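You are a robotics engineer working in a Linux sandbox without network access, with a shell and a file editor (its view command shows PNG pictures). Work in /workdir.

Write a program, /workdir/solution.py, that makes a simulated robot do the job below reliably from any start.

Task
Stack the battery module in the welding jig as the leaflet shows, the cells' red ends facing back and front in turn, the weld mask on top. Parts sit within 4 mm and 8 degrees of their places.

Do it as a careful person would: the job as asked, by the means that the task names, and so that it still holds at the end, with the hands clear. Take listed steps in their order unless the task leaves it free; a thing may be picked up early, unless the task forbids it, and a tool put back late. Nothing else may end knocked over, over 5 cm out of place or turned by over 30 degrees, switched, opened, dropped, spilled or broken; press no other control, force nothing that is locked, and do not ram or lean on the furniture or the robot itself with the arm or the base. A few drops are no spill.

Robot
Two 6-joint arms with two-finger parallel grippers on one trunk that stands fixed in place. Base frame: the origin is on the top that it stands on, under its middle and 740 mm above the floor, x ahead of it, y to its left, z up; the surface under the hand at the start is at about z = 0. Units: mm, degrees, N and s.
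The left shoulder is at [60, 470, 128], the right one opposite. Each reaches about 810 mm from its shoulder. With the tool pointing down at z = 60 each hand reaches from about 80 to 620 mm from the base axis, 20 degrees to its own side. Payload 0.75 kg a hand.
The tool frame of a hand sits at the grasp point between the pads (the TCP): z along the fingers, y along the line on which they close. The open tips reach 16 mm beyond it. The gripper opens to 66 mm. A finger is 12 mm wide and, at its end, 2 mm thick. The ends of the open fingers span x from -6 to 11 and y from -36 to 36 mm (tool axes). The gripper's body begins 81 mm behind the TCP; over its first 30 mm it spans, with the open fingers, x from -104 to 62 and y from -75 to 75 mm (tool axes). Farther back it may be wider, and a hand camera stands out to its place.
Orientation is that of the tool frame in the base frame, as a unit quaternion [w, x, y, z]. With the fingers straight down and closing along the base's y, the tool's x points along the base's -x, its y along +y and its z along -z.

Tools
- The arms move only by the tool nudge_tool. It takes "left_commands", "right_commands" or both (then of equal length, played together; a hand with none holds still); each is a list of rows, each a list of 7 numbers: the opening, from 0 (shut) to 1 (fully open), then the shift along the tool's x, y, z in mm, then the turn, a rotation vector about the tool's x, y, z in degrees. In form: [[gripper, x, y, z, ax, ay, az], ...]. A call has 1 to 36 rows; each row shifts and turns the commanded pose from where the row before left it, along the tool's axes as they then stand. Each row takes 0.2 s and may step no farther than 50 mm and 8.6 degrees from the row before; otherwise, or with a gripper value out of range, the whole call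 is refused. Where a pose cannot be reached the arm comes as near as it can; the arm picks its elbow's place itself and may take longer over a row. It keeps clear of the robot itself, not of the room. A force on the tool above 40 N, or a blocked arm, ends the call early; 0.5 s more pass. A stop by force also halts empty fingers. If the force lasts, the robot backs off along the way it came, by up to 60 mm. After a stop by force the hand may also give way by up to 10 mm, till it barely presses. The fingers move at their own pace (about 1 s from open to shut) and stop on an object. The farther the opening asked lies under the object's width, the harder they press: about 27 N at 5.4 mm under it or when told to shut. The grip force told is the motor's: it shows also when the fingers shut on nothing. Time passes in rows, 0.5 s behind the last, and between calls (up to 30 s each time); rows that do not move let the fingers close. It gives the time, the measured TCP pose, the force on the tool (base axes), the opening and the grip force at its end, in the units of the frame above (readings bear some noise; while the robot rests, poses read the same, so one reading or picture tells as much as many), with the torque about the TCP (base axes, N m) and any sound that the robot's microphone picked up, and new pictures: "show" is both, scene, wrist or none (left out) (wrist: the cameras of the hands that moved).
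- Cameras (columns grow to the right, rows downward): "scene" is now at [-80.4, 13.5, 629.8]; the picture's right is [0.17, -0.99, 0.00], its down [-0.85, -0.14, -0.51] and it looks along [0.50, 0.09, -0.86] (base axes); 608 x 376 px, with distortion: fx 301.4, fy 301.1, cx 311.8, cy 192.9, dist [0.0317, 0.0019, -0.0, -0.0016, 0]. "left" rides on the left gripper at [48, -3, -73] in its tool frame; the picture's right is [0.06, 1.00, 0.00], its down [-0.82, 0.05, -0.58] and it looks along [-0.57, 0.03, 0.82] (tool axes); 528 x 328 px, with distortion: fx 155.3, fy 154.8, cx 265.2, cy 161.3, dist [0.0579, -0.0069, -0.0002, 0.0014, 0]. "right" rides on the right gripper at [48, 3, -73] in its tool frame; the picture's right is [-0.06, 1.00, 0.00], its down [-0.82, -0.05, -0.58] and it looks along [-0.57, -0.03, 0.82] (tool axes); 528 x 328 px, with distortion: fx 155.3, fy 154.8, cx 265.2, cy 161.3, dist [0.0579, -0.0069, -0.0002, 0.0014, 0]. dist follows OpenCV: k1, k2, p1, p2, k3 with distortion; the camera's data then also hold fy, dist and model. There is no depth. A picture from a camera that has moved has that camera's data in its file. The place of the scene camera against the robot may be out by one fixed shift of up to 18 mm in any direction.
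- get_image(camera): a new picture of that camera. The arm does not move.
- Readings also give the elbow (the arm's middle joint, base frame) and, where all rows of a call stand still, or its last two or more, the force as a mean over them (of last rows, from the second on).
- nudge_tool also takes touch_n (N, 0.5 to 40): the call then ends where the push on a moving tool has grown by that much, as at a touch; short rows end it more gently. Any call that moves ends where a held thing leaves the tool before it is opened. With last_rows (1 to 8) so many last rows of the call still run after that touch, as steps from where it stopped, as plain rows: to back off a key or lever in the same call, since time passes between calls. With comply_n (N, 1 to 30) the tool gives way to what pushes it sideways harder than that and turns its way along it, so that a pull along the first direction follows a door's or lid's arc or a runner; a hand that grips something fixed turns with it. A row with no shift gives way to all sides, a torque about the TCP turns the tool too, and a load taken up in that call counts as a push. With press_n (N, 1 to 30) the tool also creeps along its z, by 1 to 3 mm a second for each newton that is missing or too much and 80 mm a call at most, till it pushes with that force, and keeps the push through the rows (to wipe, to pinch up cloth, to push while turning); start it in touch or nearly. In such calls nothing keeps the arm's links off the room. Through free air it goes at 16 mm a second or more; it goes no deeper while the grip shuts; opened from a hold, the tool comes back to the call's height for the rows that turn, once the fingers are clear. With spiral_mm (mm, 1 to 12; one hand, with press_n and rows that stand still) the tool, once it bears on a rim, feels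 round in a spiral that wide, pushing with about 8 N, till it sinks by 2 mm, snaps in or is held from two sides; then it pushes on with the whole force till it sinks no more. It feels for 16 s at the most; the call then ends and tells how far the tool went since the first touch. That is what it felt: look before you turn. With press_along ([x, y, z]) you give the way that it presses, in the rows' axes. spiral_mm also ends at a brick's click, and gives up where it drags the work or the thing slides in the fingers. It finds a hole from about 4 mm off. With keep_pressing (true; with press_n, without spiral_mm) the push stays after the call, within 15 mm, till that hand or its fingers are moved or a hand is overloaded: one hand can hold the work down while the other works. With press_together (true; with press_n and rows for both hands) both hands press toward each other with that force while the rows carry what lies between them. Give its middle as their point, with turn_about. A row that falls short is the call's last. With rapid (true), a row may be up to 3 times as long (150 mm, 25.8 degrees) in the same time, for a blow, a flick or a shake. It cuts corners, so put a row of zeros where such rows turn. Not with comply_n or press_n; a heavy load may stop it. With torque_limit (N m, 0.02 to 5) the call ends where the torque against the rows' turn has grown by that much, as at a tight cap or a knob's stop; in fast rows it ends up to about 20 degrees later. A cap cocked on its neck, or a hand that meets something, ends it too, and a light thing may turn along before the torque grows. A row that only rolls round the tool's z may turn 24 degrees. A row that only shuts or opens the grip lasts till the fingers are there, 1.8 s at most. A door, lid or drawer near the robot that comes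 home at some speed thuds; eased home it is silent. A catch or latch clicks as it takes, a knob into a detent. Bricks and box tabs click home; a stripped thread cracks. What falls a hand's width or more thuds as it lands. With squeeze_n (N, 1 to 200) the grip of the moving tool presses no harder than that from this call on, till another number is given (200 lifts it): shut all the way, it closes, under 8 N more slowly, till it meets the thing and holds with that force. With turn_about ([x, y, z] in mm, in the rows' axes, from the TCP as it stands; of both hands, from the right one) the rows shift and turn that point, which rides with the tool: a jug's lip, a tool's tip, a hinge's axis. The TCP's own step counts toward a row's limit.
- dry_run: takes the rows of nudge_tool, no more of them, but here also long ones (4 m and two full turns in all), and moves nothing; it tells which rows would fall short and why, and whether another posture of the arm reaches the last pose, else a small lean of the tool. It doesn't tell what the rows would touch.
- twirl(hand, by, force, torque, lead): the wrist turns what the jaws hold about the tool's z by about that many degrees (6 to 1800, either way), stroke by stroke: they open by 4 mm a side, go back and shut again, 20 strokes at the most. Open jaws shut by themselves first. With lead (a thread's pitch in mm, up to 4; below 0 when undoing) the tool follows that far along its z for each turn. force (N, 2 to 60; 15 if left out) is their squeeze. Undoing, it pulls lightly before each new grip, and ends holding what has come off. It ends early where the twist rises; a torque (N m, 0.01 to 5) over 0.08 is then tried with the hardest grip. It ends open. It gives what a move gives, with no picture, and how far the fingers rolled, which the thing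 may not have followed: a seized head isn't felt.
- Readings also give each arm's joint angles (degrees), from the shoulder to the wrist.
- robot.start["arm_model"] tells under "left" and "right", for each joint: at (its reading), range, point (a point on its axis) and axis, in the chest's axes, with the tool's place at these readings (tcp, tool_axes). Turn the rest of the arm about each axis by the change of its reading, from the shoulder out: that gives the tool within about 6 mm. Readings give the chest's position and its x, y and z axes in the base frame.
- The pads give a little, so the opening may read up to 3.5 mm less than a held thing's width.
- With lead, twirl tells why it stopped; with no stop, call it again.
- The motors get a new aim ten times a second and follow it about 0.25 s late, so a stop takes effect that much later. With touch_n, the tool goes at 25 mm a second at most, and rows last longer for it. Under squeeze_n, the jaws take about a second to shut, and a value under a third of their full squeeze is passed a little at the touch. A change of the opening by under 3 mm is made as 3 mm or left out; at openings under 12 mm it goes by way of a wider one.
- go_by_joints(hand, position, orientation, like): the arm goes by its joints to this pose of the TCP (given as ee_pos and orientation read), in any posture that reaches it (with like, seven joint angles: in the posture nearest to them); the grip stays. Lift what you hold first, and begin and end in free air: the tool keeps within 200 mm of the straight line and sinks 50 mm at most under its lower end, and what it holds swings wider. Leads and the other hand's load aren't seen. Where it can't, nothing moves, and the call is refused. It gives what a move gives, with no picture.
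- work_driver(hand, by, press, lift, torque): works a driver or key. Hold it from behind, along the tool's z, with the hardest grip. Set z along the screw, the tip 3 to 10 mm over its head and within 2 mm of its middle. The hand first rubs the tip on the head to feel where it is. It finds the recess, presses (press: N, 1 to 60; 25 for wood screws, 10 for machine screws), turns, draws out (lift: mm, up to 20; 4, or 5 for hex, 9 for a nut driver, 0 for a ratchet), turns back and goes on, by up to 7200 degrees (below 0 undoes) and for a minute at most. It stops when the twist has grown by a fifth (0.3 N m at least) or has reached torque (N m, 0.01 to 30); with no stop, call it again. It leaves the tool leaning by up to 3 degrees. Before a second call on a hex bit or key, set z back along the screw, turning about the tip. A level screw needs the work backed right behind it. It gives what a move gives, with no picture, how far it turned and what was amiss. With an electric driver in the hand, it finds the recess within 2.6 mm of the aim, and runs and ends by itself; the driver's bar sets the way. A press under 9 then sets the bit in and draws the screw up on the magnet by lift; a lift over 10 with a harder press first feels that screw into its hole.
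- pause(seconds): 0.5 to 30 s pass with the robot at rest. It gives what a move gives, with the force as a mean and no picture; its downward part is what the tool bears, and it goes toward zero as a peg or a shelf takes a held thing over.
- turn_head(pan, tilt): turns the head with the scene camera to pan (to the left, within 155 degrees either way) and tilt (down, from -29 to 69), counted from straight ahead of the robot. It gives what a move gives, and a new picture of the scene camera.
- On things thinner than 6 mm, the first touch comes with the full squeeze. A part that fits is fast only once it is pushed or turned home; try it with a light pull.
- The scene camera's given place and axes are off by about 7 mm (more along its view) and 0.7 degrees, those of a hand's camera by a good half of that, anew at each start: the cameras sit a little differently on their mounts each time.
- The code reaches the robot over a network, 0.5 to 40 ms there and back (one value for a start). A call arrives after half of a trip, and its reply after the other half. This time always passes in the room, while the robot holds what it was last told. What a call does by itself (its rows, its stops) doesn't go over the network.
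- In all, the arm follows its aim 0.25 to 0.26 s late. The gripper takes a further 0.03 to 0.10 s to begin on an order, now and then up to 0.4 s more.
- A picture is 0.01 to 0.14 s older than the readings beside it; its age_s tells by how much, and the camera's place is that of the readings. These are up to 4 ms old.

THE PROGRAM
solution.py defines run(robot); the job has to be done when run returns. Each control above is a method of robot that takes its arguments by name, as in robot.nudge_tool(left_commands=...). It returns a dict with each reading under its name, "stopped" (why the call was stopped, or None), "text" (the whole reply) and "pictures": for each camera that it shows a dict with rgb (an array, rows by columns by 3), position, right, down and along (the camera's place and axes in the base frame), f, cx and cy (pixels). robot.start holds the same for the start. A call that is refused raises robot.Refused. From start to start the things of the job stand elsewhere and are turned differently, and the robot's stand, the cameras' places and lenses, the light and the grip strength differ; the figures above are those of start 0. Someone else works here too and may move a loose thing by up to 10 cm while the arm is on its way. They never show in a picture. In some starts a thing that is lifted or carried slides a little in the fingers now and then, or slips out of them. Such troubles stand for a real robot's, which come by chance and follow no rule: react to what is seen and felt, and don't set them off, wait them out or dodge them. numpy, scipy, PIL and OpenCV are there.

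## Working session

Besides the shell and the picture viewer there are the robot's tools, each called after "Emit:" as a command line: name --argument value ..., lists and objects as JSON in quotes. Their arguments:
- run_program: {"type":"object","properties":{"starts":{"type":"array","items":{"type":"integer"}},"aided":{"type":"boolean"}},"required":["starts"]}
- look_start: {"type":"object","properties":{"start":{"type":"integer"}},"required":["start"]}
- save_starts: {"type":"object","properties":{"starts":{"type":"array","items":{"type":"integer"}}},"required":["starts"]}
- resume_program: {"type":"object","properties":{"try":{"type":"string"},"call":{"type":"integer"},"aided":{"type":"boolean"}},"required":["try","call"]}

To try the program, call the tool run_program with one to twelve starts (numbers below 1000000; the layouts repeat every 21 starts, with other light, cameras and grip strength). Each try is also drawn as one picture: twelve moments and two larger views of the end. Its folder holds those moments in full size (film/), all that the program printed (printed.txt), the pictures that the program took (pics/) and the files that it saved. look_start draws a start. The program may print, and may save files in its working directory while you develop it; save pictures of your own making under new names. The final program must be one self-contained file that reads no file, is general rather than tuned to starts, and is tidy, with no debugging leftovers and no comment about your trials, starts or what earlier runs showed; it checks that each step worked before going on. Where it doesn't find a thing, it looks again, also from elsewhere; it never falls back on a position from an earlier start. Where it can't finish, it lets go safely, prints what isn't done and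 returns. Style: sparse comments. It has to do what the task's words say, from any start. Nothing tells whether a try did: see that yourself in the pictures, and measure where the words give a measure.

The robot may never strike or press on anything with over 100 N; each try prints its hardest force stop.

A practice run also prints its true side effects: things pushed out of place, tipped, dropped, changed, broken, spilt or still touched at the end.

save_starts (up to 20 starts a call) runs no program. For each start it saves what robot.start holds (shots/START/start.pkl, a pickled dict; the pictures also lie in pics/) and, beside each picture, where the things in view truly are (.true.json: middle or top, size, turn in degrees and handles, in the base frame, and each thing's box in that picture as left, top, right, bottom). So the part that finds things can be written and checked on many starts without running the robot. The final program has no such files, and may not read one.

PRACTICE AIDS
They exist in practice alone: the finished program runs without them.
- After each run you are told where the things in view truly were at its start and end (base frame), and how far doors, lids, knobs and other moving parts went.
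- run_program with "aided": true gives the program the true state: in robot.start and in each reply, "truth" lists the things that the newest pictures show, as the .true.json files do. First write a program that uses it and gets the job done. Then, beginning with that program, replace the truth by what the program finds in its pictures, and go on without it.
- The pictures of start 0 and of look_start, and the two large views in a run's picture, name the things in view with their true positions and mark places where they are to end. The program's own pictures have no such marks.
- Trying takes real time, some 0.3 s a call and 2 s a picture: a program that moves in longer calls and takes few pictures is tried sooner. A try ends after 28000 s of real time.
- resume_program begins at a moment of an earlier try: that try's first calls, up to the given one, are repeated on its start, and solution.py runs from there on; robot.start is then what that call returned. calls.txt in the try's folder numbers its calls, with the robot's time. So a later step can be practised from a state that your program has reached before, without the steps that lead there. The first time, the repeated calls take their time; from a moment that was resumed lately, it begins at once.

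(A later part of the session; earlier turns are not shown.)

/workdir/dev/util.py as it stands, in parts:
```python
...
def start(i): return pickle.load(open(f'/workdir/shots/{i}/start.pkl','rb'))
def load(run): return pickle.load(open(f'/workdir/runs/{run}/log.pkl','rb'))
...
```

```bash
cd /workdir; cat dev/core.py dev/tools.py dev/util.py dev/t_sweep.py; cat solution.py | head -80; ls shots/0 shots/0/pics; ls runs/007_start10
```

```text
import sys,pickle,json,time,glob
sys.path.insert(0,'/workdir/dev')
for f in sorted(glob.glob('/workdir/src/*.py')): exec(compile(open(f).read(),f,'exec'))
from util import load,pics,montage,zoom,start,plot
np.set_printoptions(precision=2,suppress=True,linewidth=200)
exec(open('/workdir/dev/tools.py').read())
def draw(view,fits,s=3,crop=None,guess=False):
    im=np.clip(view.rgb,0,255).astype('uint8').copy()
    im[view.hidden>0]=im[view.hidden>0]//2+np.array([0,50,0],'uint8')
    im=cv2.resize(im,None,fx=s,fy=s,interpolation=cv2.INTER_CUBIC)
    for f in fits:
        if guess:
            for u in Edges(view,f.shape,f.guess,f.others).uv: cv2.circle(im,tuple(np.round((u+.5)*s-.5).astype(int).tolist()),0,(0,255,255),-1)
        if not hasattr(f,'edges'): continue
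        for u,r in zip(f.edges.uv,f.offset):
            c=(255,0,0) if np.isnan(r) else (0,200,0) if abs(r)<.5 else (255,0,255)
            cv2.circle(im,tuple(np.round((u+.5)*s-.5).astype(int).tolist()),1,c,-1)
    if crop: im=im[int(crop[1]*s):int((crop[1]+crop[3])*s),int(crop[0]*s):int((crop[0]+crop[2])*s)]
    return im
def geomfit(build,g,free,items,iters=4,verbose=True,reach=2.5):
    """items: list of [view,T,prior,others]; joint refinement of geometry parameters and poses (priors stay at the first T)"""
    counts=[];orig=Shape.count
    def rec(self,n): c=orig(self,n);counts.append(c);return c
    g=dict(g);T0=[it[1] for it in items]
    for it in range(iters):
        counts.clear();Shape.count=rec;S=build(g);dS=[]
        for k in free:
            c=iter(counts);Shape.count=lambda self,n:next(c)
            dS.append(build({**g,k:g[k]+.01}))
        Shape.count=orig
        H=np.eye(len(free))*.02;b=np.zeros(len(free));fits=[]
        for item,Tp in zip(items,T0):
            v,T,prior,others=item[:4]
            f=Fit(v,S,Tp,prior,others,wide=True);fits.append(f)
            if f.score<.15: continue
            item[1]=f.T;e=Edges(v,S,f.T,others);d,sure=e.match(np.full(len(e.uv),reach if it<iters-2 else 1.5))
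            Jg=[]
            for s2 in dS:
                dX=(s2.point-S.point)[e.idx]/.01;dr=(s2.radius-S.radius)[e.idx]/.01
                rad=S.radius[e.idx];dX=dX+(e.X-S.point[e.idx])*(dr/np.where(rad==0,1,rad))[:,None]
                Jg.append((e.J[:,:3]*dX).sum(1))
            Jg=np.array(Jg).T;w=e.weight*sure/(1+(d/.6)**2);w*=min(1,150/w.sum())/.49
            info=np.linalg.inv(prior+1e-8*np.eye(6));x0=untwist(inv(Tp)@f.T)
            A=e.J.T@(e.J*w[:,None])+info;B=e.J.T@(Jg*w[:,None])
            H+=Jg.T@(Jg*w[:,None])-B.T@np.linalg.solve(A,B);b+=Jg.T@(w*d)-B.T@np.linalg.solve(A,e.J.T@(w*d)-info@x0)
        x=np.linalg.solve(H,b);sd=np.sqrt(np.diag(np.linalg.inv(H)))
        for k,dx in zip(free,x): g[k]+=dx
        if verbose and it in(0,iters-1): print(' '.join(f'{k}={g[k]:.2f}({s:.2f})' for k,s in zip(free,sd)));print('  scores',np.array([f.score for f in fits]))
    return g,fits
def views():
    out={}
    for k,d in pickle.load(open('/workdir/dev/views.pkl','rb')).items():
        v=View.__new__(View);v.__dict__=d;out[k]=v
    return out
def ortho(v,T,z,w,h,s):
    """top-down resampling about frame T at height z; image right=-y, up=+x"""
    a,b=np.meshgrid(-(np.arange(w*s)/s-w/2),-(np.arange(h*s)/s-h/2));X=apply(T,np.stack([b,a,a*0+z],-1))
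    im=np.clip(cv2.remap(v.rgb,v.pixels(X).astype('float32'),None,cv2.INTER_CUBIC),0,255).astype('uint8')
    for y in range(-(w//20)*10,w//2,10): cv2.line(im,(int((w/2-y)*s),0),(int((w/2-y)*s),10 if y%50 else 20),(255,0,255),1)
    for x in range(-(h//20)*10,h//2,10): cv2.line(im,(0,int((h/2-x)*s)),(10 if x%50 else 20,int((h/2-x)*s)),(255,0,255),1)
    return im
def tri(*obs):
    A=np.zeros((3,3));b=np.zeros(3)
    for v,uv in obs:
        d=v.rays(uv)[0];d/=norm(d);P=np.eye(3)-np.outer(d,d);A+=P;b+=P@v.T[:3,3]
    return np.linalg.solve(A,b)
import numpy as np, cv2, json, pickle
def K(p): return np.array([[p['f'],0,p['cx']],[0,p.get('fy',p['f']),p['cy']],[0,0,1.]])
def Rc(p): return np.array([p['right'],p['down'],p['along']],float).T
def ray(p,uv):
    uv=np.array(uv,float).reshape(-1,1,2)
    n=cv2.undistortPointsIter(uv,K(p),np.array(p['dist'],float),None,None,(3,50,1e-9)).reshape(-1,2)
    return np.c_[n,np.ones(len(n))]@Rc(p).T
def onz(p,uv,z=0):
    d=ray(p,uv);o=np.array(p['position'],float)
    return o+d*((z-o[2])/d[:,2])[:,None]
def proj(p,X):
    X=(np.array(X,float).reshape(-1,3)-np.array(p['position']))@Rc(p)
    return cv2.projectPoints(X,np.zeros(3),np.zeros(3),K(p),np.array(p['dist'],float))[0].reshape(-1,2)
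def start(i): return pickle.load(open(f'/workdir/shots/{i}/start.pkl','rb'))
def load(run): return pickle.load(open(f'/workdir/runs/{run}/log.pkl','rb'))
def pics(run): return {l['tag'][4:]:list(l['d']['pictures'].values())[0] for l in load(run) if l['tag'].startswith('pic_')}
def montage(ims,cols,out='/workdir/pics/a.png',labels=None,s=1):
    v=[]
    for i,im in enumerate(ims):
        im=np.ascontiguousarray(im[:,:,::-1])
        if s!=1: im=cv2.resize(im,None,fx=s,fy=s,interpolation=cv2.INTER_CUBIC if s>1 else cv2.INTER_AREA)
        if labels: cv2.putText(im,str(labels[i]),(5,im.shape[0]-8),0,.55,(0,255,255),1)
        v.append(im)
    while len(v)%cols: v.append(v[0]*0)
    cv2.imwrite(out,np.vstack([np.hstack(v[j:j+cols]) for j in range(0,len(v),cols)]))
def zoom(im,x,y,w,h,s,grid=20):
    c=cv2.resize(im[y:y+h,x:x+w],None,fx=s,fy=s,interpolation=cv2.INTER_CUBIC)
    for gx in range((x//grid+1)*grid,x+w,grid):
        X=int((gx-x+.5)*s);cv2.line(c,(X,0),(X,8),(255,0,255),1);cv2.putText(c,str(gx),(X-12,20),0,.4,(255,0,255),1)
    for gy in range((y//grid+1)*grid,y+h,grid):
        Y=int((gy-y+.5)*s);cv2.line(c,(0,Y),(8,Y),(255,0,255),1);cv2.putText(c,str(gy),(10,Y+4),0,.4,(255,0,255),1)
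    return c
def plot(series,title='',w=260,h=220):
    im=np.full((h,w,3),255,'uint8');X=np.concatenate([s[0] for s in series]);Y=np.concatenate([s[1] for s in series])
    x0,x1,y0,y1=X.min(),X.max()+1e-6,Y.min(),Y.max()+1e-6
    for (x,y),c in zip(series,[(255,0,0),(0,0,255),(0,150,0),(200,0,200),(0,150,150),(90,90,90)]):
        P=np.c_[40+(np.array(x)-x0)/(x1-x0)*(w-50),h-20-(np.array(y)-y0)/(y1-y0)*(h-40)].astype(np.int32)
        cv2.polylines(im,[P],False,c,1,cv2.LINE_AA)
        for p in P: cv2.circle(im,tuple(p.tolist()),2,c,-1)
    for t,p in ((f'{y1:.2f}',(0,24)),(f'{y0:.2f}',(0,h-20)),(f'{x0:.2f}',(30,h-4)),(f'{x1:.2f}',(w-45,h-4)),(title,(50,12))): cv2.putText(im,t,p,0,.4,(0,0,0),1)
    return im
from core import *
def outline(im,v,shape,T,c,s):
    if len(shape.point):
        for u in Edges(v,shape,inv(v.T)@T).uv: cv2.circle(im,tuple(np.round((u+.5)*s-.5).astype(int).tolist()),0,c,-1)
    else:
        for u in v.pixels(apply(T,[m[:3] for m in shape.marks])): cv2.circle(im,tuple(np.round((u+.5)*s-.5).astype(int).tolist()),2,c,-1)
if __name__=='__main__':
  ims=[];AREA=(-60,640,-640,640)
  for i in range(20):
    v=View(start(i)['pictures']['scene']);t=time.time();s=1.3
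    im=cv2.resize(np.clip(v.rgb,0,255).astype('uint8'),None,fx=s,fy=s);o=[]
    for k,yaws in (('tray',range(-45,46,4)),('rack',range(-45,46,4)),('carrier',range(0,360,4)),('mask',range(0,180,4)),('leaflet',range(-20,21,3)),('black link',range(0,180,15)),('red link',range(0,180,15))):
        r=sweep(v,SHAPES[k],AREA if k!='leaflet' else (350,650,-350,350),yaws,count=2);o.append(f'{k[:4]} {r[0][0]:.2f}/{r[1][0]:.2f}');outline(im,v,SHAPES[k],r[0][1],(0,255,0),s)
    t1=time.time()
    f=hunt(v,SHAPES['jig'],[inv(v.T)@pose([x,y,0]) for x in range(140,321,60) for y in range(-120,121,60)],spread([13,13,4,.5,.5,2.5]))
    outline(im,v,SHAPES['jig'],v.T@f.T,(255,0,255),s)
    print(i,*o,'jig',round(f.score,2),untwist(v.T@f.T)[[0,1,5]],round(t1-t,1),round(time.time()-t1,1));ims.append(im)
  pickle.dump(ims,open('/tmp/ims.pkl','wb'));montage([ims[i] for i in (0,4,8,13,17,18)],2)
import numpy as np, pickle, cv2
from scipy.spatial.transform import Rotation as Rot
np.set_printoptions(precision=1,suppress=True,linewidth=200)
DOWN=np.diag([-1.,1,-1])
def rz(a): return Rot.from_euler('z',a,degrees=True).as_matrix()
def ry(a): return Rot.from_euler('y',a,degrees=True).as_matrix()
def rx(a): return Rot.from_euler('x',a,degrees=True).as_matrix()
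def q2R(q): return Rot.from_quat([q[1],q[2],q[3],q[0]]).as_matrix()
def rv(R): return Rot.from_matrix(R).as_rotvec(degrees=True)
LOG=[]
class Arm:
    def __init__(s,robot,h):
        s.r=robot;s.h=h;s.g=1.0;s.take(robot.start);s.cp=s.p.copy();s.cR=s.R.copy()
    def take(s,d):
        s.d=d;s.p=np.array(d[s.h+'_ee_pos']);s.R=q2R(d[s.h+'_orientation']);s.F=np.array(d[s.h+'_contact_force'])
    def rows(s,p,R,step=30,ang=7,g=None):
        if g is not None: s.g=g
        p=np.array(p,float);w=rv(s.cR.T@R)
        n=int(max(1,np.ceil(np.linalg.norm(p-s.cp)/step),np.ceil(np.linalg.norm(w)/ang)))
        dp=(p-s.cp)/n;out=[];Rk=s.cR
        for k in range(n):
            out.append([s.g,*(Rk.T@dp),*(w/n)]);Rk=Rk@Rot.from_rotvec(w/n,degrees=True).as_matrix()
        s.cp=p;s.cR=R
        return [[float(v) for v in r] for r in out]
    def send(s,rows,tag='',**k):
        for i in range(0,len(rows),36):
            d=s.r.nudge_tool(**{s.h+'_commands':rows[i:i+36]},**k);s.take(d)
            if d['stopped']: break
        if 0: print(tag,s.h,'t',d['time'],'cmd',s.cp,'err',s.p-s.cp,'rot',rv(s.R@s.cR.T),'F',s.F,'w',d[s.h+'_gripper_width'],d[s.h+'_grasp_force'],'stop',d['stopped'])
        LOG.append(dict(tag=tag,h=s.h,cp=s.cp.copy(),cR=s.cR.copy(),d=d))
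        return d
    def go(s,p,R=None,step=30,g=None,tag='',hold=0,**k):
        rows=s.rows(p,s.cR if R is None else R,step,g=g)+[[s.g,0,0,0,0,0,0]]*hold
        return s.send(rows,tag,**k)
    def pic(s,tag,cam=None):
        d=s.r.get_image(camera=cam or s.h)
        LOG.append(dict(tag=tag,h=s.h,cp=s.cp.copy(),cR=s.cR.copy(),d=d,rd=s.d))
        return d
def dump(): pickle.dump(LOG,open('log.pkl','wb'))
class Kin:
    J=[0,1,3,4,5,6]
    def __init__(s,m,chest=(0,0,128.)):
        s.q0=np.array(m['at'])[s.J];s.pt=np.array(m['point'])[s.J]+chest
        s.ax=np.array(m['axis'])[s.J];s.ax/=np.linalg.norm(s.ax,axis=1)[:,None]
        s.lim=np.array(m['range'])[s.J]
        s.p0=np.array(m['tcp'])+chest
        u,_,v=np.linalg.svd(np.array(m['tool_axes']).T);s.R0=u@v
    def fk(s,q,jac=False):
        R=np.eye(3);t=np.zeros(3);A=[];P=[]
        for a,p,d in zip(s.ax,s.pt,np.radians(q-s.q0)):
            A.append(R@a);P.append(R@p+t)
            Ri=cv2.Rodrigues(a*d)[0];t=t+R@(p-Ri@p);R=R@Ri
        p=R@s.p0+t
        if not jac: return p,R@s.R0
        A=np.array(A);J=np.vstack([np.cross(A,p-np.array(P)).T*np.pi/180,A.T])
        return p,R@s.R0,J
    def ik(s,p,R,q):
        q=np.array(q,float);W=np.array([1,1,1,3,3,3.])
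        for _ in range(60):
            pp,RR,J=s.fk(q,True);e=np.r_[p-pp,rv(R@RR.T)]*W
            if np.abs(e).max()<1e-3: break
            J=J*W[:,None];d=np.linalg.solve(J.T@J+.02*np.eye(6),J.T@e)
            q=np.clip(q+d*min(1,15/np.abs(d).max()),s.lim[:,0],s.lim[:,1])
        return q,np.abs(e).max()
def mk(robot):
    out=[]
    for h in ('left','right'):
        A=Arm(robot,h);A.k=Kin(robot.start['arm_model'][h]);A.q=np.array(robot.start[h+'_joint angles'])[Kin.J];out.append(A)
    return out
def goj(A,p,R,tag='',hold=1,**k):
    p=np.array(p,float)
    q0,_=A.k.ik(A.cp,A.cR,A.q);q,e=A.k.ik(p,R,q0)
    if e>.1 or q[2]<18: print('unreachable',tag,p);return False
    n=int(max(np.linalg.norm(p-A.cp)/25,np.linalg.norm(rv(R@A.cR.T))/6,np.abs(q-q0).max()/7))+1
    rows=[];p0=A.cp.copy();R0=A.cR.copy();w=rv(R0.T@R)
    for i in range(1,n+1):
        pp,RR=A.k.fk(q0+(q-q0)*i/n)
        pp[2]=max(pp[2],min(p0[2],p[2]))
        rows+=A.rows(pp,RR,45,8)
    A.q=q;A.send(rows+[[A.g,0,0,0,0,0,0]]*hold,tag,**k);return True
shots/0:
pics
start.pkl

shots/0/pics:
000_left.json
000_left.png
000_left.true.json
000_right.json
000_right.png
000_right.true.json
000_scene.json
000_scene.png
000_scene.true.json
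calls.txt
film
film.png
log.pkl
pics
printed.txt
solution.py
```

View /workdir/start0/pics/000_scene.png

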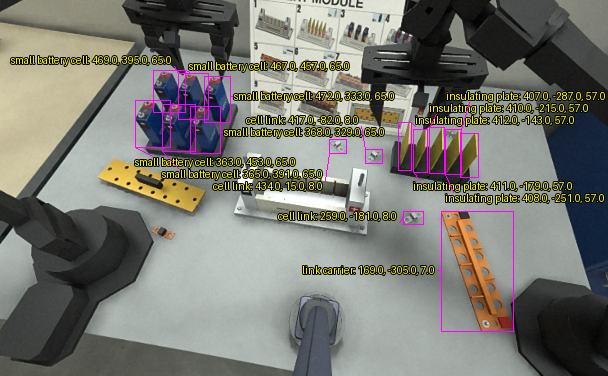

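```bash
cd /workdir; df -h . | tail -1; ls runs/007_start10/pics | head -8; head -12 runs/007_start10/calls.txt | cut -c1-200; du -sh runs/*; python -c "
import pickle
s=pickle.load(open('shots/0/start.pkl','rb'));print(s.keys());print(s['arm_model']['left']); print({k:v for k,v in s['pictures']['left'].items() if k!='rgb'})"; cat dev/an7d.py | head -60
```

```text
/dev/vda        252G  2.0G   80G   3% /
000_left.json
000_left.png
000_right.json
000_right.png
000_scene.json
000_scene.png
003_right.json
003_right.png
1 2.5 s nudge_tool
2 4.1 s nudge_tool
3 4.8 s nudge_tool
4 5.5 s nudge_tool
5 6.3 s nudge_tool
6 7.0 s nudge_tool
7 7.7 s nudge_tool
8 8.5 s nudge_tool
9 9.2 s nudge_tool
10 9.9 s nudge_tool
11 10.9 s nudge_tool
12 11.6 s nudge_tool
792K	runs/002_start8
16M	runs/003_start0
15M	runs/004_start18
24M	runs/005_start0
26M	runs/006_start10
71M	runs/007_start10
72M	runs/007_start17
dict_keys(['stopped', 'text', 'time', 'left_ee_pos', 'left_orientation', 'left_contact_force', 'left_moment', 'left_gripper_width', 'left_grasp_force', 'left_joint angles', 'left_elbow', 'right_ee_pos', 'right_orientation', 'right_contact_force', 'right_moment', 'right_gripper_width', 'right_grasp_force', 'right_joint angles', 'right_elbow', 'chest position', 'chest axes', 'head pan, tilt', 'pictures', 'arm_model'])
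{'at': [38.08, -2.06, 0.0, 81.98, 0.01, 101.26, 37.92], 'range': [[-175.0, 175.0], [-104.0, 70.0], [0.0, 0.0], [2.0, 178.0], [-175.0, 175.0], [-105.0, 126.0], [-175.0, 175.0]], 'point': [[60.0, 470.0, -48.0], [60.0, 470.0, 0.0], [60.0, 470.0, 0.0], [98.4, 439.9, 302.0], [253.4, 318.5, 337.0], [330.9, 257.8, 354.5], [329.2, 259.1, 249.8]], 'axis': [[0.0, 0.0, -1.0], [0.6168, 0.7871, 0.0], [0.0, 0.0, 0.0], [0.6168, 0.7871, 0.0], [-0.775, 0.6073, -0.175], [0.6168, 0.7871, -0.0001], [0.0163, -0.0127, 0.9998]], 'slides': [False, False, False, False, False, False, False], 'tcp': [327.7, 260.3, 154.8], 'tool_axes': [[-0.9999, 0.002, 0.0156], [0.0022, 0.9999, 0.0126], [-0.0155, 0.0127, -0.9998]]}
{'position': array([280.6, 256.4, 355.6]), 'right': array([-0.0574,  0.9982,  0.0151]), 'down': array([0.8265, 0.039 , 0.5615]), 'along': array([ 0.56  ,  0.0447, -0.8273]), 'f': 155.3, 'cx': 265.2, 'cy': 161.3, 'fy': 154.8, 'dist': array([ 0.0579, -0.0069, -0.0002,  0.0014,  0.    ]), 'model': 'radial', 'age_s': 0.049}
from core import *
from scipy.optimize import least_squares
out=pickle.load(open('an7.pkl','rb'))
for run,rec in out.items():
    k=Kin(start(int(run.split('start')[1]))['arm_model']['right'])
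    R=[r for r in rec if r['tag']=='cal' and r['score']>.52]
    print(run,len(R),np.array([r['score'] for r in rec if r['tag']=='cal']))
    M=np.mean([inv(r['T'])@r['cam'] for r in R],0);M[:3,:3]=rigid(M[:3,:3])
    def chain(q):
        Rr=np.eye(3);t=np.zeros(3);A=[];P=[]
        for a,p,d in zip(k.ax,k.pt,np.radians(q-k.q0)):
            A.append(Rr@a);P.append(Rr@p+t);Ri=cv2.Rodrigues(a*d)[0];t=t+Rr@(p-Ri@p);Rr=Rr@Ri
        return np.array(A),np.array(P),pose(Rr@k.p0+t,Rr@k.R0)
    def torque(q):
        A,P,T=chain(q)
        ms=[(1,(P[1]+P[2])/2,.8),(2,P[2]+(P[4]-P[2])*.45,.75),(5,apply(T,[-10,0,-120]),.9)]
        tau=np.zeros(6)
        for j,c,m in ms:
            for i in range(j+1): tau[i]+=A[i]@np.cross(c-P[i],[0,0,-m*9.81])/1000
        return tau
    for r in R: r['tau']=torque(r['qf']);r['sg']=np.tanh((r['qc']-r['qf']-np.array([0,-.3,-.1,0,0,0]))/.2)
    print(np.array([r['tau'] for r in R]).std(0),np.array([r['tau'] for r in R]).mean(0))
    for name,sig in (('offsets',dict(o=2)),('off+mount',dict(o=2,m=1)),('+flex',dict(o=2,m=1,f=1)),('+flex+backl',dict(o=2,m=1,f=1,b=.3)),('+flex+gain',dict(o=2,m=1,f=1,g=.02)),('+flex+base',dict(o=2,m=1,f=1,B=1)),('all',dict(o=2,m=1,f=1,B=1,b=.3,g=.02))):
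        s=np.r_[[30,30,5],[sig.get('o',0)]*6,np.array([3,3,4,.4,.4,.4])*sig.get('m',0),np.array([0,.3,.3,1,1,1])*sig.get('f',0),[sig.get('b',0)]*6,[sig.get('g',0)]*6,np.array([2,2,2,.5,.5,.5])*sig.get('B',0),.05,10]
        J0=flat(R[0]['cam']@R[0]['fit'],0)
        def res(z,raw=False):
            x=z*s;J=J0@pose([x[0],x[1],0],yaw=x[2]);o=[]
            for r in R:
                q=r['qf']+x[3:9]+x[15:21]*r['tau']+x[21:27]*r['sg']+x[27:33]*(r['qf']-R[0]['qf'])
                C=pose([60,-470,0])@twist(x[33:39])@pose([-60,470,0])@chain(q)[2]@M@twist(x[9:15])
                F=r['fit']@pose([0,0,80]);F[:3,3]*=1+x[39];e=untwist(inv(J@pose([0,0,80+x[40]]))@C@F)
                o.append(e if raw else e/np.array([.5,.5,.5,.2,.2,.15]))
            return np.array(o) if raw else np.r_[np.ravel(o),z]
        f=least_squares(res,np.zeros(len(s)),loss='soft_l1');x=f.x*s;E=res(f.x,True)
        print(name,'rms',np.sqrt((E**2).mean(0)),'med',np.median(np.abs(E),0)*1.48);print('   off',x[3:9],'mount',x[9:15],'flex',x[15:21],'bl',x[21:27],'gain',x[27:33]*100,'base',x[33:39],'scale',x[39]*100,'dz',x[40])
```

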